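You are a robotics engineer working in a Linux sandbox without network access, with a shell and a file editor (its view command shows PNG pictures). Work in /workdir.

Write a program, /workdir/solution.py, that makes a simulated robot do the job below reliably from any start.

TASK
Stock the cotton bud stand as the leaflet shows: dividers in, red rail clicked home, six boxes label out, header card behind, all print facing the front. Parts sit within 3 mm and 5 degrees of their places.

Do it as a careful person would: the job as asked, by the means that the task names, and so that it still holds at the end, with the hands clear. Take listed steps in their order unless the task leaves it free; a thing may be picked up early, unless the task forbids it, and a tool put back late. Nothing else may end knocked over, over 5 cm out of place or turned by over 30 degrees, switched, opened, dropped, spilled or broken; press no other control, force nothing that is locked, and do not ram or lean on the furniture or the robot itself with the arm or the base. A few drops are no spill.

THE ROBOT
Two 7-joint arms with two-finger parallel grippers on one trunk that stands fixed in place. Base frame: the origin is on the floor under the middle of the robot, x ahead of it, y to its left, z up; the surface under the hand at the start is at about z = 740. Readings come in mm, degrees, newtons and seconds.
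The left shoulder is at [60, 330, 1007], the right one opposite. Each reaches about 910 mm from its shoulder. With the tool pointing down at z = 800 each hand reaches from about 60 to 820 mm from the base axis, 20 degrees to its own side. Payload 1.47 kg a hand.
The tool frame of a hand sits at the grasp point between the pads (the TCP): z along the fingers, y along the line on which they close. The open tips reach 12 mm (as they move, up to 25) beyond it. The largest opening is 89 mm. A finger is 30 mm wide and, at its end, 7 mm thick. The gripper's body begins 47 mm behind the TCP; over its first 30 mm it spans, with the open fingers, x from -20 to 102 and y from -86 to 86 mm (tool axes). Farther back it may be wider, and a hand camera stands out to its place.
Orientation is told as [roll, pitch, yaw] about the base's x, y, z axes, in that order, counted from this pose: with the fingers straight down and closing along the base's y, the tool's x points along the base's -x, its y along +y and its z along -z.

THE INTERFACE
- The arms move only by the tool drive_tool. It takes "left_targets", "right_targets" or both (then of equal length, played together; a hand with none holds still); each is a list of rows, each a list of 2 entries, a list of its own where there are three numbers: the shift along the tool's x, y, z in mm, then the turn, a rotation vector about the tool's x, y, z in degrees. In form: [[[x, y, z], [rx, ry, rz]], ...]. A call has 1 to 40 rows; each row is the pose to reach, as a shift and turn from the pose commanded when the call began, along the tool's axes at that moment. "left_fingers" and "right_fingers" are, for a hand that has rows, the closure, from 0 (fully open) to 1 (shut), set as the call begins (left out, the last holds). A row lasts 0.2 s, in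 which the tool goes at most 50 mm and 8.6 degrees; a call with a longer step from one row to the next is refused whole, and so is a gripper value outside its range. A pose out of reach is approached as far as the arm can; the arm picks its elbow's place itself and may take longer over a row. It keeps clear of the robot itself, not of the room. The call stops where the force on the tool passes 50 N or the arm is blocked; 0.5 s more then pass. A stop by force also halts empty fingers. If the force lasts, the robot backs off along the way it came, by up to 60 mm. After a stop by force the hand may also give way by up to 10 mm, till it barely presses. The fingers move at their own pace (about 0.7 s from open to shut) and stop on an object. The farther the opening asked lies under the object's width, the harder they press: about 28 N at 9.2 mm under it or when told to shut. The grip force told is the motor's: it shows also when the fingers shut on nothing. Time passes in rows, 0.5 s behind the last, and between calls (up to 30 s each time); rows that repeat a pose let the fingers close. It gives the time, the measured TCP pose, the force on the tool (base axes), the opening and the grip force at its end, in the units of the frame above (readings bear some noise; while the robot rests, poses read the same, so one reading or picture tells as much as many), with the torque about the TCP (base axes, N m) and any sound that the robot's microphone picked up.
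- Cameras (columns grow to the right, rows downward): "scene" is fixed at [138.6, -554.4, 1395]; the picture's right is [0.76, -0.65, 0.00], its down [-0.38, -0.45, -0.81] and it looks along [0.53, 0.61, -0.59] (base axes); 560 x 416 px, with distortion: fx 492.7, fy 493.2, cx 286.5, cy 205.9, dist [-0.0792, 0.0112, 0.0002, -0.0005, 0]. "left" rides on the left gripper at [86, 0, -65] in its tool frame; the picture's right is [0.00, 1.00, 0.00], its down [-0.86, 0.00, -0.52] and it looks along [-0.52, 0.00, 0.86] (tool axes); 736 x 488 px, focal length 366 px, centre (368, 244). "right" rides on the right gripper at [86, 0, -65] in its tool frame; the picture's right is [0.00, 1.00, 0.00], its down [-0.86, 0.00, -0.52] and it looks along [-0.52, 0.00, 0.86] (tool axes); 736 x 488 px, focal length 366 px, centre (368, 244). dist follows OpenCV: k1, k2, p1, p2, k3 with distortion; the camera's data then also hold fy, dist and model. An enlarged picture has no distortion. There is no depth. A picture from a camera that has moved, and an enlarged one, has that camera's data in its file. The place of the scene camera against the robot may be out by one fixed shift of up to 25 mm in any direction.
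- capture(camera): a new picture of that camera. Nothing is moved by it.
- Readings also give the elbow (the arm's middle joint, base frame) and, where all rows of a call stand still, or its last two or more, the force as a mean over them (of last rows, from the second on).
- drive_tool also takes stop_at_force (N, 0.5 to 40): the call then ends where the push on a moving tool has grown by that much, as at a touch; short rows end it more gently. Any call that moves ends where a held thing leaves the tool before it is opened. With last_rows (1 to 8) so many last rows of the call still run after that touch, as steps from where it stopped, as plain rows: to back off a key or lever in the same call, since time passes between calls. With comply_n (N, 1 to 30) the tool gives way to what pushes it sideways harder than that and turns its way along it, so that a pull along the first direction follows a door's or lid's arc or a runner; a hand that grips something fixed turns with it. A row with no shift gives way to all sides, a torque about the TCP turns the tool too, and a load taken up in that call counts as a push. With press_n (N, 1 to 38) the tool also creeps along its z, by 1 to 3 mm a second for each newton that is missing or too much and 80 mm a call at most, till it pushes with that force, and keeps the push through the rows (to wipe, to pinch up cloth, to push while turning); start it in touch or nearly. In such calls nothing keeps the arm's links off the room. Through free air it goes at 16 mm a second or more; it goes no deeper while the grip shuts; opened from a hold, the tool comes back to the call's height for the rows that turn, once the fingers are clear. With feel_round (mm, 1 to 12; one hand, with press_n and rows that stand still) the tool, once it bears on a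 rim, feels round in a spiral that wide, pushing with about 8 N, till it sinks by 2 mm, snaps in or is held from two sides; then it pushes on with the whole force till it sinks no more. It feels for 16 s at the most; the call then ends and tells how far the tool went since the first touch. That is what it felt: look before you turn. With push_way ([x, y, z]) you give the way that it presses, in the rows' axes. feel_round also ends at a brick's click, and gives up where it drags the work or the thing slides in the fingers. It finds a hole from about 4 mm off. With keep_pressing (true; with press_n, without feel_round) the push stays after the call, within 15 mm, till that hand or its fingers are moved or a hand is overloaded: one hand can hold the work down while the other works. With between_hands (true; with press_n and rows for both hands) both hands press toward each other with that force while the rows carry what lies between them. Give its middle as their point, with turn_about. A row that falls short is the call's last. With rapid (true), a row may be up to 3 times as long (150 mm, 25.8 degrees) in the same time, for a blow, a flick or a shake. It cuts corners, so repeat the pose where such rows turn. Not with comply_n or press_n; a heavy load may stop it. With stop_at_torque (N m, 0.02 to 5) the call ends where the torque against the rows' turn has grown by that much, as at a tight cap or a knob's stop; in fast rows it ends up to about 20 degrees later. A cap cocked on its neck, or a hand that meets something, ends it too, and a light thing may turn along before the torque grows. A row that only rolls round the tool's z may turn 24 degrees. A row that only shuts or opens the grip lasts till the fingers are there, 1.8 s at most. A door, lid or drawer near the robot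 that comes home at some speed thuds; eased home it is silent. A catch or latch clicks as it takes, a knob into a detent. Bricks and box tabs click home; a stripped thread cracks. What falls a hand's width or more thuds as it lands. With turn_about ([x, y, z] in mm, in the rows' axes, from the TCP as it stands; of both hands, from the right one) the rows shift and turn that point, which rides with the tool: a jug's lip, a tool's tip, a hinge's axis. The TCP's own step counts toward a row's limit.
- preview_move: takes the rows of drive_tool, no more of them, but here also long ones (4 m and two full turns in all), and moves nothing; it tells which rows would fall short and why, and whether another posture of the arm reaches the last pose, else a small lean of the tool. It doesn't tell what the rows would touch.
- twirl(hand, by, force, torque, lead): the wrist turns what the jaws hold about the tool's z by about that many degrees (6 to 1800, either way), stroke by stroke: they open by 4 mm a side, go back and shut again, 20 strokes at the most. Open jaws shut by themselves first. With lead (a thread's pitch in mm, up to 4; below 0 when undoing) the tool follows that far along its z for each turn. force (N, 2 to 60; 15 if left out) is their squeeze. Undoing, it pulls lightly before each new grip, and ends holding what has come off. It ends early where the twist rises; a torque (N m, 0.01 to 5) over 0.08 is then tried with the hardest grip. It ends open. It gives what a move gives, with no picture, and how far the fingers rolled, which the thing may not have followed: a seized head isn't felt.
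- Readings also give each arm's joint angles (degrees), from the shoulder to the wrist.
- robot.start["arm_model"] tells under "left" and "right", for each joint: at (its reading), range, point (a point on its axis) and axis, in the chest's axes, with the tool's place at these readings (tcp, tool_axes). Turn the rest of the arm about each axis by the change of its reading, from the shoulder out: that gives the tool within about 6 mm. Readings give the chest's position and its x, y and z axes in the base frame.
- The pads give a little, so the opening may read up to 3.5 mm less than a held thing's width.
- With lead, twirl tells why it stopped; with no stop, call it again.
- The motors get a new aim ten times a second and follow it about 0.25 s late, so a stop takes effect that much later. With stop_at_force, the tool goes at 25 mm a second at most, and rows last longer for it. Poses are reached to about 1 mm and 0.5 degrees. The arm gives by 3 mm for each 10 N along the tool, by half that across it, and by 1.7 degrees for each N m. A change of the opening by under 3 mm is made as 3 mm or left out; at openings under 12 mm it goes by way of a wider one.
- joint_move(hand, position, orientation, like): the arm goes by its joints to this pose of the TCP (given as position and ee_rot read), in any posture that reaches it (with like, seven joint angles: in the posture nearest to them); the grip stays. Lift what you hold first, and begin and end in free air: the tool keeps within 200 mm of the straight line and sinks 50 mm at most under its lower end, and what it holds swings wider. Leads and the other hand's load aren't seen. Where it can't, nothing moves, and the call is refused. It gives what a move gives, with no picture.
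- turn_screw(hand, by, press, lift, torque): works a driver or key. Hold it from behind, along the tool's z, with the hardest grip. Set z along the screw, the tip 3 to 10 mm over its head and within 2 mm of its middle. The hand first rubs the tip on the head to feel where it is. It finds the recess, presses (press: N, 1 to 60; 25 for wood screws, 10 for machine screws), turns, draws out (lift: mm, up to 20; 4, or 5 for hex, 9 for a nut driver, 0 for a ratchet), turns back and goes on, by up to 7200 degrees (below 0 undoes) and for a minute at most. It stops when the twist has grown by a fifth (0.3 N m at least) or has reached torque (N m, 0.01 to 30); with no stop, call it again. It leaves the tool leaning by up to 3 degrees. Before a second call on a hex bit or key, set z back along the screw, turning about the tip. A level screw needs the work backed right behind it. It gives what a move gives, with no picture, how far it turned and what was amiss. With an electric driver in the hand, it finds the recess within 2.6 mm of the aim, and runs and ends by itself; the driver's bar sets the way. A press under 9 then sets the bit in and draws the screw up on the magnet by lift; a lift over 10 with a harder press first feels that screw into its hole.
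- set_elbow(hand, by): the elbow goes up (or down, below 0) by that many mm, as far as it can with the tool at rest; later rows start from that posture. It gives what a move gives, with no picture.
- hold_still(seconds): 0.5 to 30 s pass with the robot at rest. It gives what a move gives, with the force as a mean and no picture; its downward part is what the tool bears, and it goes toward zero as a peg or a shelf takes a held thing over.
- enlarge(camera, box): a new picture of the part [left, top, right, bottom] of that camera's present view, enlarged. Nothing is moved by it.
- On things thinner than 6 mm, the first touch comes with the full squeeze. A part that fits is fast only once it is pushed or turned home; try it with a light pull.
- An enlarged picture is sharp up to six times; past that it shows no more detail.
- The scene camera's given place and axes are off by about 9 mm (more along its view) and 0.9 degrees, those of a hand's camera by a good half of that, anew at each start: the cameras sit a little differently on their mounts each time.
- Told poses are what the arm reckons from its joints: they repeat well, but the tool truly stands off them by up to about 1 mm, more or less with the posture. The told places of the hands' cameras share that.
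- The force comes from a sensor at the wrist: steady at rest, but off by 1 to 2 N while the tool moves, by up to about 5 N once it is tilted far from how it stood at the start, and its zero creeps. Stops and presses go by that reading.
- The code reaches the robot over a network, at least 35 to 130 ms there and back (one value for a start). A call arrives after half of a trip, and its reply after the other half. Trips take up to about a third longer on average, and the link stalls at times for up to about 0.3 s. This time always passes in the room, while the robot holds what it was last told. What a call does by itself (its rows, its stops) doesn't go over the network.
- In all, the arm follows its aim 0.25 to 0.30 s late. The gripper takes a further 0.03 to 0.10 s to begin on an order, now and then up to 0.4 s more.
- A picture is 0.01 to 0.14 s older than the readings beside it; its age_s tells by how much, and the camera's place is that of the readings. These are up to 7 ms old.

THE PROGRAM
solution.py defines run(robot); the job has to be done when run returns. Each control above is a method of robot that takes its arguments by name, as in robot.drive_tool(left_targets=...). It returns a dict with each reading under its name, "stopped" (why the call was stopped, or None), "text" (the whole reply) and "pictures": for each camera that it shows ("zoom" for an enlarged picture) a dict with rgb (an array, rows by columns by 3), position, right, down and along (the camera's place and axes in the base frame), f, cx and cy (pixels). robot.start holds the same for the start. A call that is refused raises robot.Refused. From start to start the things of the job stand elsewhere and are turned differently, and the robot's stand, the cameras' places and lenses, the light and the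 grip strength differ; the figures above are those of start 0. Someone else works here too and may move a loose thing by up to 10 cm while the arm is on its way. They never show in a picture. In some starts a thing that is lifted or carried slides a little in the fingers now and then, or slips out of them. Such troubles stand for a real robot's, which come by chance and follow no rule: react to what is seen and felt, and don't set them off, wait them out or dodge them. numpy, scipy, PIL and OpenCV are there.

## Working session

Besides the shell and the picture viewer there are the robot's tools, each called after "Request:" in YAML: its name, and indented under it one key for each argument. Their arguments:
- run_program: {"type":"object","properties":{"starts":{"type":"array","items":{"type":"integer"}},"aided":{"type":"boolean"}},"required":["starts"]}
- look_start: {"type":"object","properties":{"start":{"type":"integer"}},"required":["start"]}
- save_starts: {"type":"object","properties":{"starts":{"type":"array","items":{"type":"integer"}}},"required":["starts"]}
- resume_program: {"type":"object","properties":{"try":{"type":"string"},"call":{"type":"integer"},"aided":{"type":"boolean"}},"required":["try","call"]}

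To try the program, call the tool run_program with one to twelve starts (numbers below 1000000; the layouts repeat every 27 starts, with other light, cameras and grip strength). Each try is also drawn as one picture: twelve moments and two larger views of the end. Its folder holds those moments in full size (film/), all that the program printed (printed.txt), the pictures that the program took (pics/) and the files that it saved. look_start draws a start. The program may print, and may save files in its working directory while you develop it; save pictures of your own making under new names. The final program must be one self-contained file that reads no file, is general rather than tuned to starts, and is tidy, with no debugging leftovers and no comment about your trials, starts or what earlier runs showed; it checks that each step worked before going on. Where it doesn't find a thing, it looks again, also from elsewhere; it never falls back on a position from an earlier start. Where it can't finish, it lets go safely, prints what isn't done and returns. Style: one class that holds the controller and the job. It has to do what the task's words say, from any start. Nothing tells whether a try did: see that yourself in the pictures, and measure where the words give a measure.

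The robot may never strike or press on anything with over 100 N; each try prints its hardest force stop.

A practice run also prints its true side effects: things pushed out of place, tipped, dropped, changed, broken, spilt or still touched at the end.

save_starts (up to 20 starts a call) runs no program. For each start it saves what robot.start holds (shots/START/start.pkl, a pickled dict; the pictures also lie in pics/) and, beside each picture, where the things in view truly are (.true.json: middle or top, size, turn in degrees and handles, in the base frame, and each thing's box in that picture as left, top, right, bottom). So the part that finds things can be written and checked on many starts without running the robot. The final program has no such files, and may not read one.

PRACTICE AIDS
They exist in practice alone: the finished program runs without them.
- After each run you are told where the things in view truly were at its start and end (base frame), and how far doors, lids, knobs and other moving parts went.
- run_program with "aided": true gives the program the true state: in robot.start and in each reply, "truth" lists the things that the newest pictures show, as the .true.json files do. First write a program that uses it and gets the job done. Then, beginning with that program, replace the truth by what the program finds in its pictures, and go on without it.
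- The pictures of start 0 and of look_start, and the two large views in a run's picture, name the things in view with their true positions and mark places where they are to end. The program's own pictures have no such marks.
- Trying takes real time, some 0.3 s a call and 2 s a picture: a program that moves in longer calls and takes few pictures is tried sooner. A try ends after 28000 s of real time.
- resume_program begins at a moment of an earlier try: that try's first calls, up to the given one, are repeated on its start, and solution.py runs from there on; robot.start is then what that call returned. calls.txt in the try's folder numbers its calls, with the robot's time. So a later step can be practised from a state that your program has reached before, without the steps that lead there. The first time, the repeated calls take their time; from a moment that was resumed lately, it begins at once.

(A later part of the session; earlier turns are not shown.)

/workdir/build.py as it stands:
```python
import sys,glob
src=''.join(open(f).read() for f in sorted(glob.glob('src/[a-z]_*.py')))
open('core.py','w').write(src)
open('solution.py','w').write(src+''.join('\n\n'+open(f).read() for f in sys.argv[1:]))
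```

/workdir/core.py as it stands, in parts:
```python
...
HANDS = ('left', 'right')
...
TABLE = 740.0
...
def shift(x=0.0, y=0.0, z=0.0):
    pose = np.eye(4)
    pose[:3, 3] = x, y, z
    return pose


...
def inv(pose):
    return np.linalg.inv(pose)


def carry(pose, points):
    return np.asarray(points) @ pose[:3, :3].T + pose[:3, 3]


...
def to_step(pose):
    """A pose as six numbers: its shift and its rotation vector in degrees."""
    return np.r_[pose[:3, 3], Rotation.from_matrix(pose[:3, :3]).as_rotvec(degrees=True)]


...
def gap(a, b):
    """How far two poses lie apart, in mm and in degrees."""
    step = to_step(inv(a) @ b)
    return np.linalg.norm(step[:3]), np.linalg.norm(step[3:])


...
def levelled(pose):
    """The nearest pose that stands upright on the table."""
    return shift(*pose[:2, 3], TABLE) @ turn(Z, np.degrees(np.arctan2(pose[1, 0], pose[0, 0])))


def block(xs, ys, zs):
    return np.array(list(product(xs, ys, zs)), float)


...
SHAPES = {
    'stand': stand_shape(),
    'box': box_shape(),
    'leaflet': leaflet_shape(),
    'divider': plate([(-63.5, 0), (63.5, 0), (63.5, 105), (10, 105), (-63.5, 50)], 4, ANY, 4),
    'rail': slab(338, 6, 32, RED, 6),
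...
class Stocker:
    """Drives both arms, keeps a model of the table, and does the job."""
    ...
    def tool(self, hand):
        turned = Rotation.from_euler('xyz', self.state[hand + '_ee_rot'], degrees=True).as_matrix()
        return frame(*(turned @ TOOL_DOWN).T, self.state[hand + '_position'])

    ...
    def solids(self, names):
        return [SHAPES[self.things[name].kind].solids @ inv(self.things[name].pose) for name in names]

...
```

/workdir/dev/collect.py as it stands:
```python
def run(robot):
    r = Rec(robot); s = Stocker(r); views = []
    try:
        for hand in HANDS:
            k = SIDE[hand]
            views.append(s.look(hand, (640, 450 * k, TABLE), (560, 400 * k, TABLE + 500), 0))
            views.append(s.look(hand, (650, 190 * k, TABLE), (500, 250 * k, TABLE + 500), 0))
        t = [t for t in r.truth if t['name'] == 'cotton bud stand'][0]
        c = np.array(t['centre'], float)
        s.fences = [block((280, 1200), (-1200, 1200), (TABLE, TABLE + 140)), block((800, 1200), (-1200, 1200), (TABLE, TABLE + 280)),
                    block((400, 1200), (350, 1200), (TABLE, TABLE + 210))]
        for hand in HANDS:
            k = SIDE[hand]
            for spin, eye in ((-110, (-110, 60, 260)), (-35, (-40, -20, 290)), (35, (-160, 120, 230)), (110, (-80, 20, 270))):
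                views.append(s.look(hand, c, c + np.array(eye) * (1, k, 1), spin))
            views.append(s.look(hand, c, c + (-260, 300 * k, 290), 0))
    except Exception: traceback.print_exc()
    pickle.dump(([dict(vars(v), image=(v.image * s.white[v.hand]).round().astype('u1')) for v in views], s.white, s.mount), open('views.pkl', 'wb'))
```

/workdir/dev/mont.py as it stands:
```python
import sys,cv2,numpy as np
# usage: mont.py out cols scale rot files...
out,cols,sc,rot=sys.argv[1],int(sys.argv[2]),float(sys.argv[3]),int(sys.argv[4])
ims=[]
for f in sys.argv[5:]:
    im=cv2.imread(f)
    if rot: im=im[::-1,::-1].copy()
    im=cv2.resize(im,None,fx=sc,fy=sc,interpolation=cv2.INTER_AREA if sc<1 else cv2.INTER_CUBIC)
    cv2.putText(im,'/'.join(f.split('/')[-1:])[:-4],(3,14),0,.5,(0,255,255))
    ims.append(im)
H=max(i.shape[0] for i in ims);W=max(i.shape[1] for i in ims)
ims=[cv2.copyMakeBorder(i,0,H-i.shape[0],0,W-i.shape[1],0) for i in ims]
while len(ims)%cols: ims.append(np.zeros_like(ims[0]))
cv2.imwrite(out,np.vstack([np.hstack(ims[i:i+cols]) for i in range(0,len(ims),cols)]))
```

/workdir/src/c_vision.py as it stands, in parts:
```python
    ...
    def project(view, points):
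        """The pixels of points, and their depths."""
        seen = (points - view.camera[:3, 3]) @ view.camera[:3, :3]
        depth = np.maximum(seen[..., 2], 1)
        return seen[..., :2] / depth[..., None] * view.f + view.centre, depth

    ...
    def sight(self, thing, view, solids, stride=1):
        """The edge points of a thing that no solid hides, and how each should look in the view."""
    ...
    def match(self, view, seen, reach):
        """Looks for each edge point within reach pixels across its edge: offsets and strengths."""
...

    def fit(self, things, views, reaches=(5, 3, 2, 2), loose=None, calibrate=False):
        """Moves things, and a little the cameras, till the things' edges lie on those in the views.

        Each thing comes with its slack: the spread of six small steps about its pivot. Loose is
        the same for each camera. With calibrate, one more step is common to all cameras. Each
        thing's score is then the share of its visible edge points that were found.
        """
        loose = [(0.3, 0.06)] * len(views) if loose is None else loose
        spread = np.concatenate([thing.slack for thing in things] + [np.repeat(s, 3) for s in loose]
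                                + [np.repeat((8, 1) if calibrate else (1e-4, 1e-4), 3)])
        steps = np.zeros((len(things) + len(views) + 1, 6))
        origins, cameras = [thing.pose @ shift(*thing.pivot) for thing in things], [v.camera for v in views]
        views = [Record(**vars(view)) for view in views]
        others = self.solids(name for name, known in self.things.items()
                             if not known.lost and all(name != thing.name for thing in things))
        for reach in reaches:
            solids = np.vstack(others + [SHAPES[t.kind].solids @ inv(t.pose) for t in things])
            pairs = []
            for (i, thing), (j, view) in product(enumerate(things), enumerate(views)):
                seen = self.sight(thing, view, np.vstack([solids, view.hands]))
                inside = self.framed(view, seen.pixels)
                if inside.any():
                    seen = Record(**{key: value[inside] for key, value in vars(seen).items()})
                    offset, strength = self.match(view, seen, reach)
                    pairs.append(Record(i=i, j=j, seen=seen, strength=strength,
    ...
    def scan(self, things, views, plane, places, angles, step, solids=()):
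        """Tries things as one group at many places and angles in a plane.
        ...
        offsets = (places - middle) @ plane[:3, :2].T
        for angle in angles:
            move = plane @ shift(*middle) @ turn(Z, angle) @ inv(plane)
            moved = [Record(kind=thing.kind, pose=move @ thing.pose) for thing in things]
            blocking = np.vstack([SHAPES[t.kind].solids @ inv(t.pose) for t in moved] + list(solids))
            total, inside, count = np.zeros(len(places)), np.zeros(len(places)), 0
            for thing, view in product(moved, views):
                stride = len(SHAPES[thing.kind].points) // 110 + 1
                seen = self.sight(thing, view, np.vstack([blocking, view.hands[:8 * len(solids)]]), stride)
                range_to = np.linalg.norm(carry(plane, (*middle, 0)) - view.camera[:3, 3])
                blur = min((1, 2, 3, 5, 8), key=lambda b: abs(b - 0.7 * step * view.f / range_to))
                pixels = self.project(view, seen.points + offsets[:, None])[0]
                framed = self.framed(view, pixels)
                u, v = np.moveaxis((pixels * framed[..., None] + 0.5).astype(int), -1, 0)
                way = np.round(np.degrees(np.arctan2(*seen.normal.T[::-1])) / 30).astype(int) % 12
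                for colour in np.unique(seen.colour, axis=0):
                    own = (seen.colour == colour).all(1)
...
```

Request:
run_program:
  starts: [1,8,14]
  aided: true

```text
start 1: the program ran to its end; ended at 78 s after 56 calls; force stops 0; side effects: none; picture: runs/011_start1/film.png
truly, at the start (base frame, mm): cotton bud stand middle [671.0, 46.0, 780.0], turned -84.0 degrees; lane divider middle [714.0, 462.0, 798.0], turned 21.0 degrees; lane divider middle [589.0, -339.0, 798.0], turned -13.0 degrees; header card middle [700.0, 500.0, 841.0], turned 21.0 degrees; new bud box middle [435.0, 305.0, 778.0], turned -82.0 degrees; new bud box middle [515.0, 301.0, 778.0], turned 92.0 degrees; new bud box middle [640.0, 325.0, 778.0], turned -79.0 degrees; new bud box middle [441.0, -208.0, 778.0], turned 80.0 degrees; new bud box middle [627.0, -224.0, 778.0], turned -86.0 degrees; new bud box middle [735.0, -262.0, 778.0], turned -59.0 degrees; price rail middle [465.0, 49.0, 761.0], turned -75.0 degrees; large wash carton middle [400.0, 728.0, 807.0], turned -96.0 degrees; rail rest middle [465.0, 49.0, 747.0], turned -75.0 degrees; price card middle [290.0, 730.0, 776.0], turned 180.0 degrees; price card rest middle [290.0, 730.0, 751.0], turned -180.0 degrees; small cream carton middle [500.0, 730.0, 785.0], turned -177.0 degrees
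truly, at the end (base frame, mm): cotton bud stand middle [671.0, 46.0, 780.0], turned -84.0 degrees; lane divider middle [714.0, 462.0, 798.0], turned 21.0 degrees; lane divider middle [589.0, -339.0, 798.0], turned -13.0 degrees; header card middle [700.0, 500.0, 841.0], turned 21.0 degrees; new bud box middle [435.0, 305.0, 778.0], turned -82.0 degrees; new bud box middle [515.0, 301.0, 778.0], turned 92.0 degrees; new bud box middle [640.0, 325.0, 778.0], turned -79.0 degrees; new bud box middle [441.0, -208.0, 778.0], turned 80.0 degrees; new bud box middle [627.0, -224.0, 778.0], turned -86.0 degrees; new bud box middle [735.0, -262.0, 778.0], turned -59.0 degrees; price rail middle [465.0, 49.0, 761.0], turned -75.0 degrees; divider rest middle [589.0, -339.0, 755.0], turned -13.0 degrees; almond tester middle [520.0, -485.0, 792.0], turned -10.0 degrees; rail rest middle [465.0, 49.0, 747.0], turned -75.0 degrees; wild fig tester middle [605.0, -475.0, 792.0], turned -78.0 degrees; olive leaf tester middle [690.0, -485.0, 792.0], turned -110.0 degrees

start 8: the program ran to its end; ended at 73 s after 55 calls; force stops 0; side effects: none; picture: runs/011_start8/film.png
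truly, at the start (base frame, mm): cotton bud stand middle [716.0, 98.0, 780.0], turned -89.0 degrees; lane divider middle [645.0, 498.0, 798.0], turned 4.0 degrees; lane divider middle [743.0, -321.0, 798.0], turned 30.0 degrees; header card middle [643.0, 538.0, 841.0], turned 4.0 degrees; new bud box middle [541.0, 351.0, 778.0], turned 114.0 degrees; new bud box middle [643.0, 353.0, 778.0], turned 80.0 degrees; new bud box middle [751.0, 372.0, 778.0], turned -87.0 degrees; new bud box middle [520.0, -152.0, 778.0], turned 160.0 degrees; new bud box middle [667.0, -183.0, 778.0], turned -101.0 degrees; new bud box middle [852.0, -160.0, 778.0], turned -115.0 degrees; price rail middle [546.0, 94.0, 761.0], turned -98.0 degrees; rail rest middle [546.0, 94.0, 747.0], turned -98.0 degrees; card rest middle [644.0, 518.0, 755.0], turned 4.0 degrees; almond tester middle [570.0, -435.0, 792.0], turned -10.0 degrees
truly, at the end (base frame, mm): cotton bud stand middle [716.0, 98.0, 780.0], turned -89.0 degrees; lane divider middle [645.0, 498.0, 798.0], turned 4.0 degrees; lane divider middle [743.0, -321.0, 798.0], turned 30.0 degrees; header card middle [643.0, 538.0, 841.0], turned 4.0 degrees; new bud box middle [541.0, 351.0, 778.0], turned 114.0 degrees; new bud box middle [643.0, 353.0, 778.0], turned 80.0 degrees; new bud box middle [751.0, 372.0, 778.0], turned -87.0 degrees; new bud box middle [520.0, -152.0, 778.0], turned 160.0 degrees; new bud box middle [667.0, -183.0, 778.0], turned -101.0 degrees; new bud box middle [852.0, -160.0, 778.0], turned -115.0 degrees; price rail middle [546.0, 94.0, 761.0], turned -98.0 degrees; card rest middle [644.0, 518.0, 755.0], turned 4.0 degrees; rail rest middle [546.0, 94.0, 747.0], turned -98.0 degrees; almond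 tester middle [570.0, -435.0, 792.0], turned -10.0 degrees; wild fig tester middle [655.0, -425.0, 792.0], turned -78.0 degrees; divider rest middle [743.0, -321.0, 755.0], turned 30.0 degrees

start 14: the program ran to its end; ended at 68 s after 53 calls; force stops 0; side effects: none; picture: runs/011_start14/film.png
truly, at the start (base frame, mm): cotton bud stand middle [704.0, 151.0, 780.0], turned -92.0 degrees; lane divider middle [717.0, -213.0, 798.0], turned 0.0 degrees; header card middle [685.0, 594.0, 841.0], turned 26.0 degrees; new bud box middle [519.0, 434.0, 778.0], turned -71.0 degrees; new bud box middle [629.0, 416.0, 778.0], turned 118.0 degrees; new bud box middle [715.0, 403.0, 778.0], turned -94.0 degrees; new bud box middle [580.0, -143.0, 778.0], turned 62.0 degrees; new bud box middle [668.0, -118.0, 778.0], turned -93.0 degrees; new bud box middle [830.0, -119.0, 778.0], turned -47.0 degrees; price rail middle [510.0, 141.0, 761.0], turned -82.0 degrees; wild fig ticket middle [530.0, -610.0, 771.0], turned -90.0 degrees; almond ticket middle [530.0, -535.0, 771.0], turned -90.0 degrees; ticket rest middle [530.0, -610.0, 751.0], turned -90.0 degrees; tester stand middle [645.0, -610.0, 757.0], turned -90.0 degrees; almond tester middle [570.0, -385.0, 792.0], turned -10.0 degrees; wild fig tester middle [655.0, -375.0, 792.0], turned -78.0 degrees
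truly, at the end (base frame, mm): cotton bud stand middle [704.0, 151.0, 780.0], turned -92.0 degrees; lane divider middle [703.0, 557.0, 798.0], turned 26.0 degrees; lane divider middle [717.0, -213.0, 798.0], turned 0.0 degrees; header card middle [685.0, 594.0, 841.0], turned 26.0 degrees; new bud box middle [519.0, 434.0, 778.0], turned -71.0 degrees; new bud box middle [629.0, 416.0, 778.0], turned 118.0 degrees; new bud box middle [715.0, 403.0, 778.0], turned -94.0 degrees; new bud box middle [580.0, -143.0, 778.0], turned 62.0 degrees; new bud box middle [668.0, -118.0, 778.0], turned -93.0 degrees; new bud box middle [830.0, -119.0, 778.0], turned -47.0 degrees; price rail middle [510.0, 141.0, 761.0], turned -82.0 degrees; rail rest middle [510.0, 141.0, 747.0], turned -82.0 degrees; divider rest middle [717.0, -213.0, 755.0], turned 0.0 degrees; almond tester middle [570.0, -385.0, 792.0], turned -10.0 degrees; wild fig tester middle [655.0, -375.0, 792.0], turned -78.0 degrees; card rest middle [694.0, 575.0, 755.0], turned 26.0 degrees
```

```bash
cd /workdir
grep joint_move runs/011_start8/log.txt | cut -c1-170 | head -30; python dev/mont.py m.png 4 0.55 0 runs/011_start8/pics/0[0-9][0-9]_[lr]*.png; ls runs/011_start8/pics | head -5
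```

```text
1   joint_move left t 2.5 [504.6, 315.5, 1086.5] [-19.8, 3.0, 97.4] q [34, -25, -26, 126, -16, 58, -68] F [0.0, 0.0, 0.0] w 88.8 0.0  
2   joint_move left t 5.0 [528.6, 398.3, 1137.6] [-3.9, 36.3, -167.3] q [-6, -26, 0, 129, -12, 42, 15] F [0.1, 0.0, 0.2] w 88.8 0.1  
5   joint_move left t 7.7 [482.0, 250.9, 1133.4] [2.8, 43.7, 166.5] q [9, -40, 0, 143, 11, 33, -13] F [0.0, 0.0, 0.2] w 88.8 0.0  
8   joint_move right t 13.2 [527.8, -397.1, 1136.5] [4.0, 36.2, 167.4] q [-6, -26, 0, 129, -12, 42, 15] F [-1.4, 0.0, 1.2] w 88.8 0.1  
11   joint_move right t 15.8 [480.8, -250.7, 1133.2] [-2.6, 43.8, -166.8] q [9, -40, 0, 144, 10, 33, -12] F [-1.4, 0.0, 2.6] w 88.8 0.1  
14   joint_move left t 19.4 [568.8, 173.3, 1073.4] [19.6, 19.2, -137.8] q [18, -9, 1, 119, -9, 44, 63] F [0.0, 0.0, 0.3] w 88.8 0.0  
15   joint_move left t 21.8 [638.4, 90.5, 963.2] [23.6, 12.8, -83.6] q [32, 22, -3, 95, -28, 54, 138] F [-0.1, -0.2, 0.1] w 88.8 0.0  
18   joint_move left t 25.1 [644.0, 67.3, 968.5] [-1.3, 34.7, -159.7] q [31, 20, 0, 100, -40, 46, 77] F [0.1, 0.2, 0.2] w 88.8 0.0  
21   joint_move left t 28.5 [596.6, 122.7, 955.0] [2.0, 14.9, 170.4] q [18, 10, 4, 111, -2, 44, 13] F [0.1, 0.1, 0.2] w 88.8 0.0  
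22   joint_move left t 30.8 [575.7, 162.3, 977.1] [12.9, 29.7, 144.6] q [6, 1, 6, 122, 38, 41, -53] F [0.0, 0.0, 0.4] w 88.8 0.0  
23   joint_move left t 32.9 [575.0, 227.3, 1014.4] [-18.7, 53.1, 108.4] q [3, -8, -1, 134, 76, 38, -118] F [0.0, 0.1, 0.5] w 88.8 0.0  
26   joint_move left t 35.8 [649.2, 157.3, 1019.8] [-27.3, 36.3, 68.3] q [4, 14, 0, 102, 51, 55, -125] F [-0.2, 0.2, 0.3] w 88.8 0.2  
27   joint_move left t 37.2 [693.0, 149.0, 964.5] [-16.1, 17.9, 45.2] q [8, 36, 0, 70, 25, 72, -132] F [-0.2, 0.0, 0.8] w 88.8 0.0  
30   joint_move left t 40.1 [589.5, 283.1, 1003.0] [-18.5, 48.5, 76.8] q [-12, 11, -3, 108, 54, 75, -131] F [-0.1, -0.1, 0.2] w 88.8 0.0  
31   joint_move left t 42.4 [483.0, 367.2, 1020.7] [1.5, 75.6, 132.7] q [-32, -14, -4, 146, 82, 76, -130] F [0.2, 0.1, 0.4] w 88.8 0.2  
34   joint_move right t 45.6 [597.1, -114.6, 1070.1] [21.1, 23.4, -100.1] q [7, -2, 13, 114, 14, 39, -64] F [-0.7, -0.3, 2.1] w 88.8 0.1  
35   joint_move right t 47.5 [668.1, 15.9, 954.0] [27.8, 21.7, -46.6] q [1, 36, 29, 84, 16, 44, -116] F [0.3, -0.7, 2.3] w 88.8 0.0  
38   joint_move right t 51.1 [664.9, 67.8, 974.9] [9.9, 26.0, -114.2] q [31, 32, 2, 82, 7, 39, -36] F [-0.7, -0.1, 2.1] w 88.8 0.1  
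41   joint_move right t 54.0 [611.2, 118.7, 971.7] [-11.5, 45.9, -151.8] q [42, 25, -1, 105, 30, 4, -21] F [-1.1, -0.4, 2.8] w 88.8 0.1  
42   joint_move right t 55.5 [556.7, 16.4, 958.8] [-34.0, 50.2, 157.3] q [57, 18, -7, 127, 58, -30, -8] F [-1.6, -0.7, 3.6] w 88.8 0.0  
45   joint_move right t 58.8 [532.2, 211.6, 952.0] [-33.2, 20.7, 168.4] q [54, 28, -5, 98, 9, 15, 48] F [-0.3, -0.6, 3.0] w 88.8 0.0  
46   joint_move right t 60.7 [623.9, 114.6, 979.4] [-16.3, 36.0, 135.6] q [49, 38, -2, 71, -40, 60, 104] F [-1.8, 0.3, 0.9] w 88.8 0.0  
50   joint_move right t 65.7 [521.8, 35.1, 931.1] [-14.5, 0.1, -179.6] q [35, 19, 0, 102, 15, 52, 26] F [0.3, -0.4, 0.6] w 88.8 0.1  
51   joint_move right t 68.1 [480.3, -16.8, 989.0] [-49.4, 27.1, -164.5] q [19, -2, 4, 130, 73, 49, -56] F [0.1, -0.7, 2.6] w 88.8 0.0  
52   joint_move right t 70.5 [480.2, -158.8, 1003.7] [-40.6, 76.1, -177.3] q [8, -24, 3, 159, 129, 46, -136] F [-1.8, -0.7, 4.5] w 88.8 0.1  
000_left.json
000_left.png
000_right.json
000_right.png
000_scene.json
```

View /workdir/m.png

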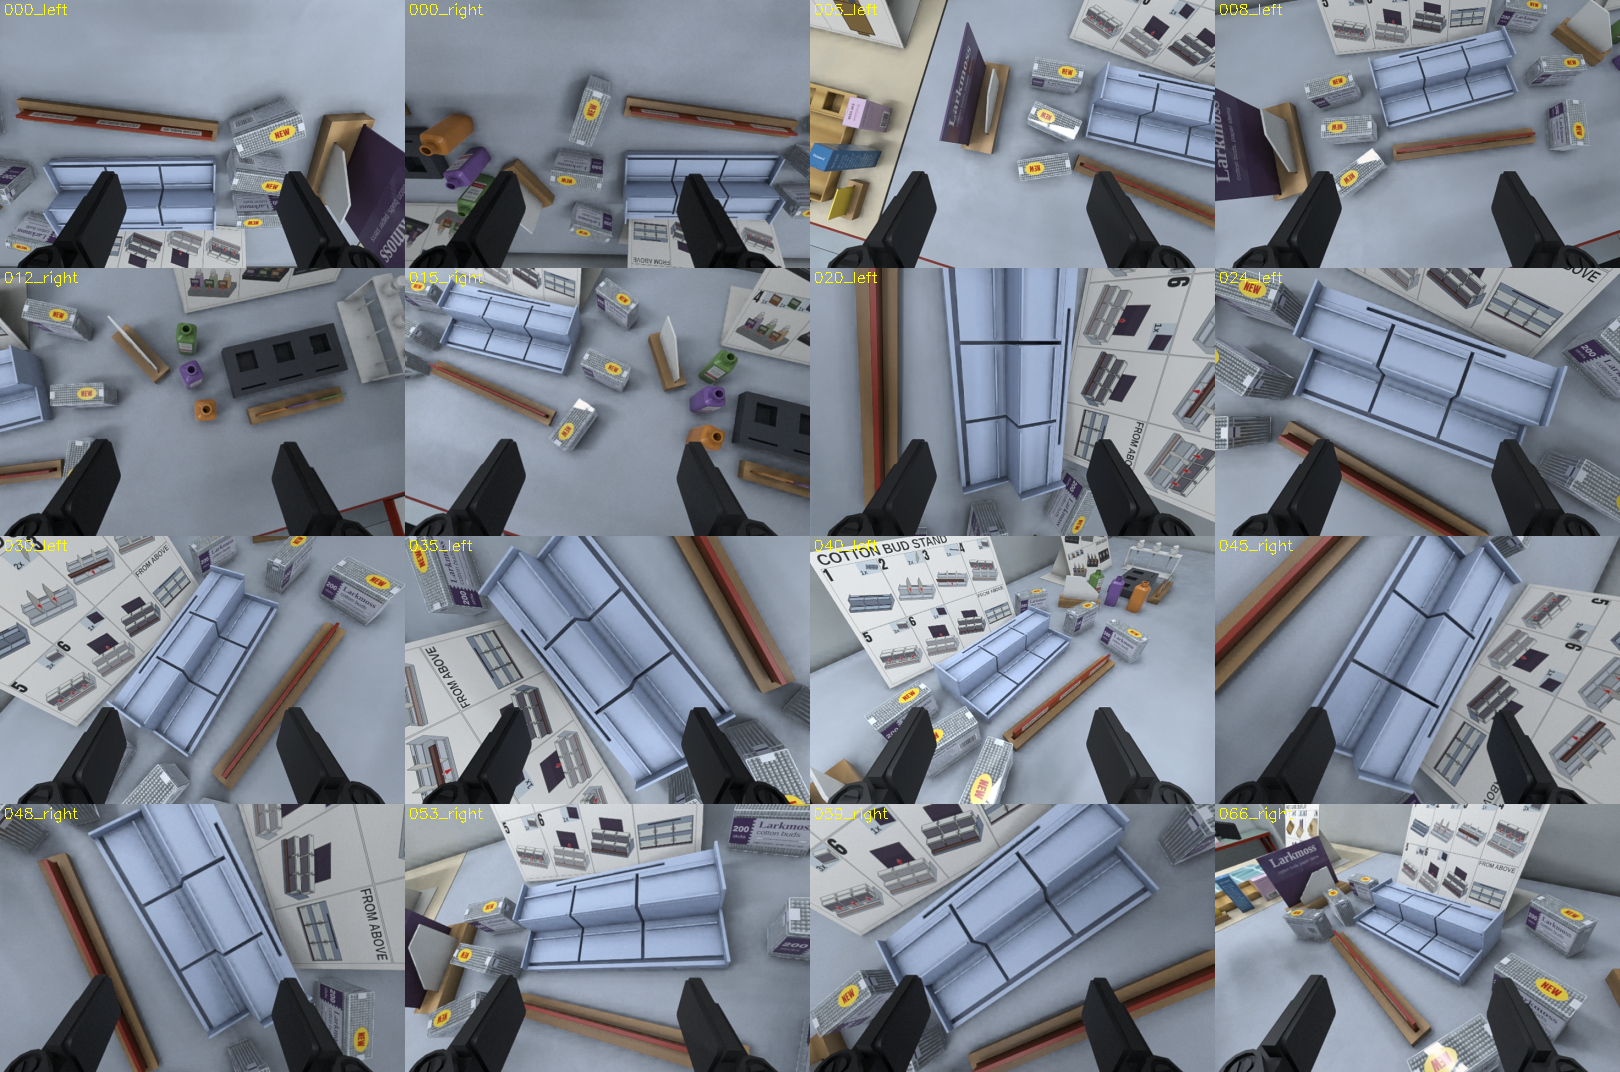

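```bash
cd /workdir; python - <<'E'
s=open('src/c_vision.py').read()
s=s.replace("def fit(self, things, views, reaches=(5, 3, 2, 2), loose=None, calibrate=False):","def fit(self, things, views, reaches=(5, 3, 2, 2), loose=None, hints=None):")
s=s.replace("""        the same for each camera. With calibrate, one more step is common to all cameras. Each
        thing's score is then the share of its visible edge points that were found.
""","""        the same for each camera. With hints, one for each view of how the things seem moved in it,
        the step common to all cameras is sought too and returned. Each thing's score is then the
        share of its visible edge points that were found.
""")
s=s.replace("(8, 1) if calibrate else","(8, 1) if hints else")
s=s.replace("""        views = [Record(**vars(view)) for view in views]
""","""        views = [Record(**vars(view)) for view in views]
        for view, step, hint in zip(views, steps[len(things):], hints or ()):
            step[:] = to_step(inv(hint @ view.camera) @ view.camera)
            view.camera = inv(hint) @ view.camera
""")
s=s.replace("view.hands[:8 * len(solids)]]), stride)","view.hands]), stride)")
open('src/c_vision.py','w').write(s)
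E
cat > src/d_finding.py <<'E'

    # ---- Finding things ----

    @staticmethod
    def thing(name, kind, pose, rest=None):
        lean = 2.0 if kind in ('divider', 'card', 'rail') else 0.15
        return Record(name=name, kind=kind, pose=pose, rest=rest, lost=False, placed=False, count=0,
                      score=0.0, pivot=np.zeros(3), slack=np.array([10, 10, 0.5, lean, 0.15, 5]))

    def warm(self, view, points, within):
        """Which points lie, in the view, within so many mm of something wooden, red or yellow."""
        if 'warm' not in view.maps:
            red, _, blue = cv2.split(cv2.blur(view.image, (3, 3)))
            cool = (red - blue < 0.22 * (red + blue) + 0.05).astype(np.uint8)
            view.maps['warm'] = cv2.distanceTransform(cool, cv2.DIST_L2, 3)
        pixels, depth = self.project(view, points)
        framed = self.framed(view, pixels)
        u, v = (pixels * framed[:, None]).astype(int).T
        return framed & (view.maps['warm'][v, u] < within * view.f / depth)

    def search(self, group, views, area, yaws, mark=None, tries=12):
        """Finds copies of a group of things that stands at the origin, in an area of the table.

        A mark (height, mm) narrows the search to where warm colour shows that near the group's axis.
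        """
        hits, plane = [], shift(z=TABLE)
        for x, y in product(*(np.arange(low, high, 100) for low, high in area)):
            places = block(np.arange(x, x + 100, 4.0), np.arange(y, y + 100, 4.0), [TABLE + 40])
            aside = [(np.abs(self.project(v, places.mean(0))[0] / v.centre - 1).max(), i) for i, v in enumerate(views)]
            seeing = [views[i] for off, i in sorted(aside)[:2] if off < 1.1]
            if mark and seeing:
                places[:, 2] = TABLE + mark[0]
                places = places[np.any([self.warm(view, places, mark[1]) for view in seeing], axis=0)]
            if seeing and len(places):
                raised = [Record(kind=thing.kind, pose=plane @ thing.pose) for thing in group]
                hits += self.scan(raised, seeing, plane, places[:, :2], yaws, 4)
        found = []
        for _, move in sorted(hits, key=lambda hit: -hit[0])[:tries]:
            copy = [self.thing(thing.name, thing.kind, move @ plane @ thing.pose) for thing in group]
            self.fit(copy, views, (6, 4, 3, 2, 2))
            found.append(copy)
        return sorted(found, key=lambda copy: -sum(thing.score for thing in copy))

    def calibrate(self, hand, views):
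        """Corrects where a camera sits on its hand, from views of the stand; tells if that worked."""
        stand = self.thing('stand', 'stand', levelled(self.things['stand'].pose))
        stand.slack[2] = 0.3
        places = block(np.arange(-28, 29, 2.0), np.arange(-28, 29, 2.0), [0])[:, :2]
        hints = [self.scan([stand], [view], stand.pose, places, np.arange(-4, 4.1), 2)[0][1] for view in views]
        correction = self.fit([stand], views, (7, 5, 3, 2, 2), hints=hints)
        if stand.score < 0.6:
            return False
        self.things['stand'] = stand
        self.mount[hand] = self.mount[hand] @ correction
        return True
E
python build.py dev/rec.py dev/collect.py; cat > dev/off.py <<'E'
import sys,time,pickle;sys.path.insert(0,'.')
from core import *
np.set_printoptions(precision=2,suppress=True,linewidth=200)
def calls(d):
    f=open(d+'/calls.pkl','rb');out=[]
    while True:
        try: out.append(pickle.load(f))
        except EOFError: return out
def alltruth(C):
    T={}
    for c in [C[0]]+[c[2] for c in C[1:]]:
        for t in (c.get('truth') if isinstance(c,dict) else None) or []: T[t['name'],tuple(t['centre'])]=t
    return list(T.values())
def load(d):
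    C=calls(d);s=Stocker(Record(start=C[0],Refused=ValueError));V,s.white,_=pickle.load(open(d+'/views.pkl','rb'))
    V=[Record(**dict(v,image=(v['image']/s.white[v['hand']]).astype('f4'))) for v in V]
    return s,V,alltruth(C)
def desc(t):
    p=t.pose;e=Rotation.from_matrix(p[:3,:3]).as_euler('xyz',degrees=True)
    return f'{t.name} {p[:3,3].round(1)} {e.round(1)} s={t.score:.2f} n={t.count}'
def draw(s,view,things,scale=1):
    im=np.clip(view.image*s.white[view.hand],0,255).astype('u1')[:,:,::-1].copy();im=cv2.resize(im,None,fx=scale,fy=scale,interpolation=cv2.INTER_CUBIC)
    sol=np.vstack([SHAPES[t.kind].solids@inv(t.pose) for t in things]+[view.hands])
    for t in things:
        seen=s.sight(t,view,sol);k=s.framed(view,seen.pixels)
        if not k.any(): continue
        seen=Record(**{a:b[k] for a,b in vars(seen).items()});o,w=s.match(view,seen,2)
        for p,g in zip(seen.pixels,(np.abs(o)<1)&(w>.02)): cv2.circle(im,tuple(((p+.5)*scale-.5).round().astype(int).tolist()),1 if scale>1 else 0,(0,255,0) if g else (0,0,255),-1)
    return im
E
cat > t.py <<'E'
from dev.off import *
for n in (1,8,14):
    s,V,T=load(f'runs/011_start{n}');print([(t['name'],t['centre'],t['yaw']) for t in T if t['name'] in('leaflet','cotton bud stand')])
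    t=time.time();F=s.search([s.thing('stand','stand',np.eye(4))],V[:4],((540,840),(-200,300)),np.arange(-120,-59,2.5),tries=4)
    print(time.time()-t,*[desc(f[0]) for f in F],sep='\n  ');s.things['stand']=F[0][0]
    for h in HANDS:
        t=time.time();m=s.mount[h];ok=s.calibrate(h,[v for v in V[4:] if v.hand==h]);print(h,ok,to_step(inv(m)@s.mount[h]),desc(s.things['stand']),time.time()-t)
    for v in V: v.camera=v.tool@s.mount[v.hand]
    for v in V:
        c=s.thing('stand','stand',levelled(s.things['stand'].pose));s.fit([c],[v],loose=[(.01,.01)]);print('   ',v.hand,to_step(inv(s.things['stand'].pose)@c.pose),round(c.score,2),c.count)
    pickle.dump((s.mount,s.things['stand']),open(f'runs/011_start{n}/cal.pkl','wb'))
E
python t.py
```

```text
[('cotton bud stand', [671.0, 46.0, 780.0], -84.0), ('leaflet', [908.0, 115.0, 873.0], -88.0)]
4.5724196434021
  stand [672.2  35.  737.7] [ -0.1  -0.2 -83.6] s=0.73 n=2197
  stand [676.   -2.8 738.8] [ -0.1   0.  -83.6] s=0.54 n=2189
  stand [657.7 158.3 739.7] [ -0.1   0.1 -83.5] s=0.49 n=2197
  stand [ 690.9 -128.6  739. ] [  0.   -0.1 -83.3] s=0.36 n=2188
left True [-1.72 -0.74 -0.63  0.1  -0.19  0.29] stand [670.3  46.3 739.9] [  0.   -0.  -83.8] s=0.97 n=3576 0.7477350234985352
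right True [-5.39  0.88 -8.71 -0.18 -0.58  0.04] stand [670.6  46.6 739.9] [  0.1  -0.  -83.8] s=0.99 n=3501 0.7212929725646973
    left [ 0.33  0.93  0.18 -0.04 -0.03  0.02] 0.98 421
    left [ 0.17  0.38  0.06 -0.06  0.01 -0.01] 0.96 754
    right [-0.53 -0.35  0.09 -0.06  0.02  0.  ] 0.98 283
    right [-0.69 -0.1   0.23 -0.03  0.02  0.03] 0.98 754
    left [ 0.18 -0.28  0.03 -0.03 -0.03 -0.05] 0.99 665
    left [ 0.4  -0.31 -0.03 -0.04 -0.01 -0.09] 0.99 733
    left [ 0.29 -0.21 -0.01 -0.05 -0.03  0.01] 0.98 720
    left [ 0.31 -0.32  0.19 -0.05 -0.01 -0.07] 0.99 707
    left [ 0.29 -0.47  0.09 -0.05 -0.05 -0.09] 0.89 751
    right [ 0.09 -0.22 -0.12 -0.   -0.03  0.02] 0.99 676
    right [-0.01  0.09  0.17 -0.04 -0.02 -0.  ] 0.99 676
    right [ 0.01 -0.11 -0.12 -0.03  0.05 -0.03] 0.99 743
    right [-0.03  0.1  -0.07 -0.02 -0.03  0.03] 0.99 660
    right [ 0.19  0.16 -0.03 -0.03 -0.   -0.02] 0.96 745
[('cotton bud stand', [716.0, 98.0, 780.0], -89.0), ('leaflet', [943.0, 140.0, 873.0], -97.0)]
4.305044651031494
  stand [720.5  97.5 736.1] [ -0.   -0.1 -89.2] s=0.96 n=2197
  stand [720.5  97.5 736.1] [ -0.   -0.1 -89.2] s=0.95 n=2197
  stand [717.4 213.1 737.1] [ -0.    0.2 -89. ] s=0.62 n=2196
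  stand [721.4 -17.2 737.3] [ -0.   -0.1 -89.1] s=0.55 n=2170
left True [-0.06  2.85 -5.17  0.29  0.05  0.05] stand [716.4  98.2 739.9] [  0.1  -0.  -89.1] s=0.97 n=3578 0.6835370063781738
right True [ 4.13  3.4  -3.75 -0.   -0.58 -0.71] stand [716.   98.1 739.9] [  0.1   0.  -89.1] s=0.96 n=3545 0.6667666435241699
    left [ 0.1   0.43  0.18 -0.02 -0.06 -0.  ] 0.99 554
    left [ 0.61  0.67  0.39  0.01 -0.07 -0.01] 0.96 754
    right [-0.88  0.04  0.17 -0.04 -0.06  0.08] 0.96 137
    right [-0.6   0.16  0.3  -0.01  0.02  0.02] 0.93 752
    left [ 0.08  0.34  0.09  0.04 -0.09 -0.05] 0.99 667
    left [ 0.04  0.56 -0.01  0.05 -0.06 -0.01] 0.99 725
    left [-0.03  0.43  0.06  0.03 -0.04 -0.01] 0.98 739
    left [-0.    0.17 -0.11 -0.03 -0.06  0.01] 0.99 694
    left [-0.52  0.4  -0.03 -0.   -0.06  0.01] 0.88 753
    right [ 0.01 -0.07 -0.04  0.    0.    0.01] 0.98 684
    right [-0.12  0.14 -0.01 -0.01  0.01 -0.04] 0.99 664
    right [ 0.31  0.14 -0.09 -0.03  0.01 -0.02] 0.97 754
    right [-0.17 -0.11 -0.   -0.05 -0.02  0.01] 0.99 699
    right [-0.09 -0.42 -0.01  0.   -0.01  0.06] 0.83 744
[('cotton bud stand', [704.0, 151.0, 780.0], -92.0), ('leaflet', [926.0, 191.0, 873.0], -90.0)]
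4.368001222610474
  stand [705.3 146.5 737.3] [ -0.1  -0.2 -92. ] s=0.88 n=2207
  stand [708.3 217.4 737.5] [ -0.1   0.2 -91.9] s=0.63 n=2191
  stand [701.6  39.3 737.7] [ -0.   -0.2 -92. ] s=0.62 n=2189
  stand [699.9  -2.8 738.2] [  0.   -0.2 -92.1] s=0.47 n=2184
left True [-0.91  4.78 -3.31  0.37  0.42  0.21] stand [704.  151.2 739.9] [  0.1   0.  -92.1] s=0.98 n=3545 0.6249165534973145
right True [-1.51  2.12  0.12  0.25 -0.41 -0.22] stand [703.2 149.8 739.9] [ -0.   -0.1 -91.9] s=0.96 n=3572 0.6491074562072754
    left [-1.4   0.65 -0.15  0.11  0.08 -0.13] 0.99 660
    left [-1.27  1.13  0.13  0.1   0.09 -0.15] 0.99 754
    right [-1.86 -0.96  0.1   0.03  0.06 -0.26] 0.89 52
    right [-1.5  -1.73  0.19 -0.01  0.14  0.04] 0.96 751
    left [-1.22  0.81 -0.01  0.13  0.04 -0.19] 0.99 662
    left [-1.53  1.01  0.16  0.14  0.13 -0.19] 0.99 718
    left [-1.5   0.8  -0.26  0.1   0.09 -0.16] 0.99 736
    left [-1.31  0.64  0.1   0.09  0.09 -0.22] 0.99 676
    left [-1.35  0.58  0.05  0.08  0.08 -0.2 ] 0.93 753
    right [ 0.33 -0.11 -0.06  0.03 -0.04  0.01] 0.99 695
    right [-0.05 -0.07  0.11 -0.05 -0.05 -0.01] 0.99 679
    right [-0.1  -0.34 -0.57 -0.03  0.05  0.09] 0.97 747
    right [-0.01  0.01 -0.01  0.01 -0.02 -0.02] 0.99 705
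    right [-0.34  1.03  0.56  0.13  0.16 -0.04] 0.85 744
```

```bash
cd /workdir; cat > t.py <<'E'
from dev.off import *
for n in (1,8,14):
    s,V,T=load(f'runs/011_start{n}');s.mount,s.things['stand']=pickle.load(open(f'runs/011_start{n}/cal.pkl','rb'))
    for v in V: v.camera=v.tool@s.mount[v.hand]
    th=s.thing;A=((360,960),(-560,740));all_=[s.things['stand']];print('==',n)
    for group,area,yaws,mark,tries in (
        ([th('box','box',shift(-20))],A,np.arange(0,360,12),(76,4),30),
        ([th('rail rest','rail rest',np.eye(4)),th('rail','rail',shift(z=5))],A,np.arange(0,180,2),(20,8),4),
        ([th('card rest','card rest',np.eye(4)),th('card','card',shift(0,20.5,6))],A,np.arange(0,360,4),(30,35),4),
        ([th('divider rest','divider rest',np.eye(4)),th('divider','divider',shift(0,0,6))],A,np.arange(0,360,5),(30,15),5),
        ([th('leaflet','leaflet',np.eye(4))],((800,1000),(-100,400)),np.arange(-110,-69,2),None,3)):
        t=time.time();F=s.search(group,V[:4],area,yaws,mark,tries);print(round(time.time()-t,1))
        seen=[]
        for f in F:
            if any(max(gap(f[-1].pose,p))<2 for p in seen): continue
            seen.append(f[-1].pose)
            if len(seen)>(8 if tries>10 else 2): break
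            e=min((np.hypot(*(np.array(t['centre'][:2])-carry(f[-1].pose,(0,0,t['size'][2]/2))[:2])),t['yaw']) for t in T if f[-1].kind in t['name'] and 'rest' not in t['name'])
            print('  ',desc(f[-1]),'rest %.2f'%f[0].score,'err %.1f yaw %d'%e)
            if len(seen)<(7 if tries>10 else 2): all_+=f
    if n==8: cv2.imwrite('m.png',np.vstack([np.hstack([draw(s,v,all_) for v in V[i:i+2]]) for i in(0,2)]))
E
python t.py
```

```text
== 1
3.6
   box [515.4 301.2 740.2] [ 0.   0.  92.3] s=0.96 n=295 rest 0.96 err 0.5 yaw 92
   box [ 735.  -261.8  740.2] [ -0.    0.  -58.7] s=0.94 n=402 rest 0.94 err 0.2 yaw -59
   box [434.8 304.4 740. ] [ -0.   -0.  -82.4] s=0.94 n=268 rest 0.94 err 0.7 yaw -82
   box [ 440.9 -208.   740.3] [ 0.  -0.  80.3] s=0.94 n=226 rest 0.94 err 0.1 yaw 80
   box [640.3 325.4 740.2] [ -0.   -0.  -78.6] s=0.92 n=362 rest 0.92 err 0.5 yaw -79
   box [ 627.4 -224.1  740.1] [ -0.    0.  -85.9] s=0.86 n=402 rest 0.86 err 0.4 yaw -86
   box [ 447.8 -168.6  740.3] [ -0.   -0.  -99.6] s=0.70 n=232 rest 0.70 err 40.0 yaw 80
   box [514.  341.1 740.1] [ -0.   -0.  -87.8] s=0.68 n=248 rest 0.68 err 40.1 yaw 92
14.5
   rail [465.3  48.4 744.5] [ -0.7  -0.  105.3] s=0.92 n=332 rest 0.79 err 0.7 yaw -75
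   rail [469.3  33.9 744.5] [ -0.8  -0.  105.3] s=0.87 n=325 rest 0.71 err 15.7 yaw -75
21.1
   card [699.4 502.8 746. ] [ 1.  -0.  21.3] s=0.90 n=180 rest 0.77 err 1.3 yaw 21
   card [714.9 472.5 746. ] [  -2.8    0.  -158.6] s=0.20 n=203 rest 0.77 err 35.9 yaw 21
12.4
   divider [ 588.7 -339.3  745.7] [ -0.   -0.  -12.7] s=0.94 n=207 rest 0.79 err 0.4 yaw -13
   divider [713.8 462.7 746. ] [-0.1  0.  21.2] s=0.96 n=209 rest 0.44 err 0.9 yaw 21
1.4
   leaflet [911.3 116.  740.4] [ -0.   -0.  -87.5] s=0.89 n=169 rest 0.89 err 3.6 yaw -88
   leaflet [912.7  93.9 740. ] [ -0.   -0.  -87.5] s=0.63 n=171 rest 0.63 err 21.6 yaw -88
== 8
3.5
   box [751.8 372.1 740.2] [ -0.  -0. -87.] s=0.99 n=362 rest 0.99 err 0.8 yaw -87
   box [ 852.8 -160.2  740.3] [  -0.    -0.1 -115.2] s=0.97 n=346 rest 0.97 err 0.8 yaw -115
   box [ 667.1 -183.4  740.4] [  -0.    -0.  -100.7] s=0.96 n=402 rest 0.96 err 0.4 yaw -101
   box [541.4 350.7 740. ] [  0.   -0.  113.4] s=0.95 n=238 rest 0.95 err 0.5 yaw 114
   box [643.6 353.4 740. ] [ 0.   0.  79.8] s=0.93 n=293 rest 0.93 err 0.8 yaw 80
   box [ 520.4 -151.5  740.4] [ -0.   -0.  160.4] s=0.92 n=285 rest 0.92 err 0.6 yaw 160
   box [750.3 372.  740.1] [ -0.   -0.  -83.5] s=0.75 n=362 rest 0.75 err 0.7 yaw -87
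   box [525.4 387.5 740. ] [  0.   -0.  -66.3] s=0.72 n=212 rest 0.72 err 39.7 yaw 114
13.5
   rail [546.5  94.6 744.9] [-0.8 -0.  82.4] s=0.84 n=340 rest 0.87 err 0.6 yaw -98
   rail [538.3  35.6 744.7] [-0.2 -0.  82.4] s=0.73 n=341 rest 0.74 err 58.9 yaw -98
22.0
   card [611.6 531.9 746. ] [-0.9 -0.   3.8] s=0.26 n=143 rest 0.48 err 31.9 yaw 4
   card [692.2 537.8 746. ] [-0.6 -0.   3.5] s=0.34 n=140 rest 0.35 err 49.1 yaw 4
13.1
   divider [ 742.9 -320.8  746.1] [-0.2 -0.  29.6] s=0.91 n=296 rest 0.92 err 0.4 yaw 30
   divider [ 742.3 -319.6  746. ] [  -0.4   -0.  -151.4] s=0.36 n=276 rest 0.90 err 1.2 yaw 30
1.4
   leaflet [946.3 139.3 740.3] [ -0.   -0.  -97.6] s=0.88 n=117 rest 0.88 err 3.5 yaw -97
   leaflet [974.1 347.7 740. ] [ -0.   -0.  -97.4] s=0.56 n=129 rest 0.56 err 210.1 yaw -97
== 14
3.5
   box [715.1 403.2 740.2] [ -0.   -0.  -93.7] s=0.98 n=297 rest 0.98 err 0.3 yaw -94
   box [ 666.4 -117.7  740.1] [ -0.  -0. -93.] s=0.98 n=402 rest 0.98 err 1.6 yaw -93
   box [ 828.6 -119.1  740.1] [ -0.1  -0.  -47. ] s=0.94 n=383 rest 0.94 err 1.3 yaw -47
   box [519.3 434.5 740. ] [ -0.    0.  -71.6] s=0.93 n=135 rest 0.93 err 0.6 yaw -71
   box [ 578.  -142.4  740.2] [ 0.  -0.  62.3] s=0.90 n=385 rest 0.90 err 2.1 yaw 62
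   box [629.4 416.4 740. ] [  0.    0.  117.7] s=0.88 n=268 rest 0.88 err 0.6 yaw 118
   box [ 856.  -148.4  740.1] [  0.1  -0.  133.2] s=0.73 n=357 rest 0.73 err 39.3 yaw -47
   box [ 596.6 -106.9  740.3] [  -0.     0.  -117.5] s=0.71 n=402 rest 0.71 err 39.7 yaw 62
13.2
   rail [508.6 142.  744.6] [ 0.  -0.  97.7] s=0.88 n=323 rest 0.88 err 1.7 yaw -82
   rail [496.2 237.2 744.7] [-0.4 -0.  97.7] s=0.66 n=258 rest 0.67 err 97.2 yaw -82
24.2
   card [685.4 596.  746. ] [ 0.8 -0.  25.9] s=0.95 n=117 rest 0.76 err 1.2 yaw 26
   card [703.3 555.9 746. ] [   0.7    0.  -156.3] s=0.21 n=124 rest 0.65 err 41.2 yaw 26
14.2
   divider [ 714.8 -213.   745.8] [ 0.1 -0.  -0.1] s=0.93 n=304 rest 0.86 err 2.2 yaw 0
   divider [ 718.5 -207.6  746. ] [  -3.3    0.1 -177.6] s=0.41 n=306 rest 0.83 err 2.9 yaw 0
1.4
   leaflet [929.1 190.8 740.2] [ -0.  -0. -90.] s=0.83 n=151 rest 0.83 err 3.1 yaw -90
   leaflet [929.5  80.  740.1] [ -0.    0.  -89.9] s=0.63 n=165 rest 0.63 err 111.1 yaw -90
```

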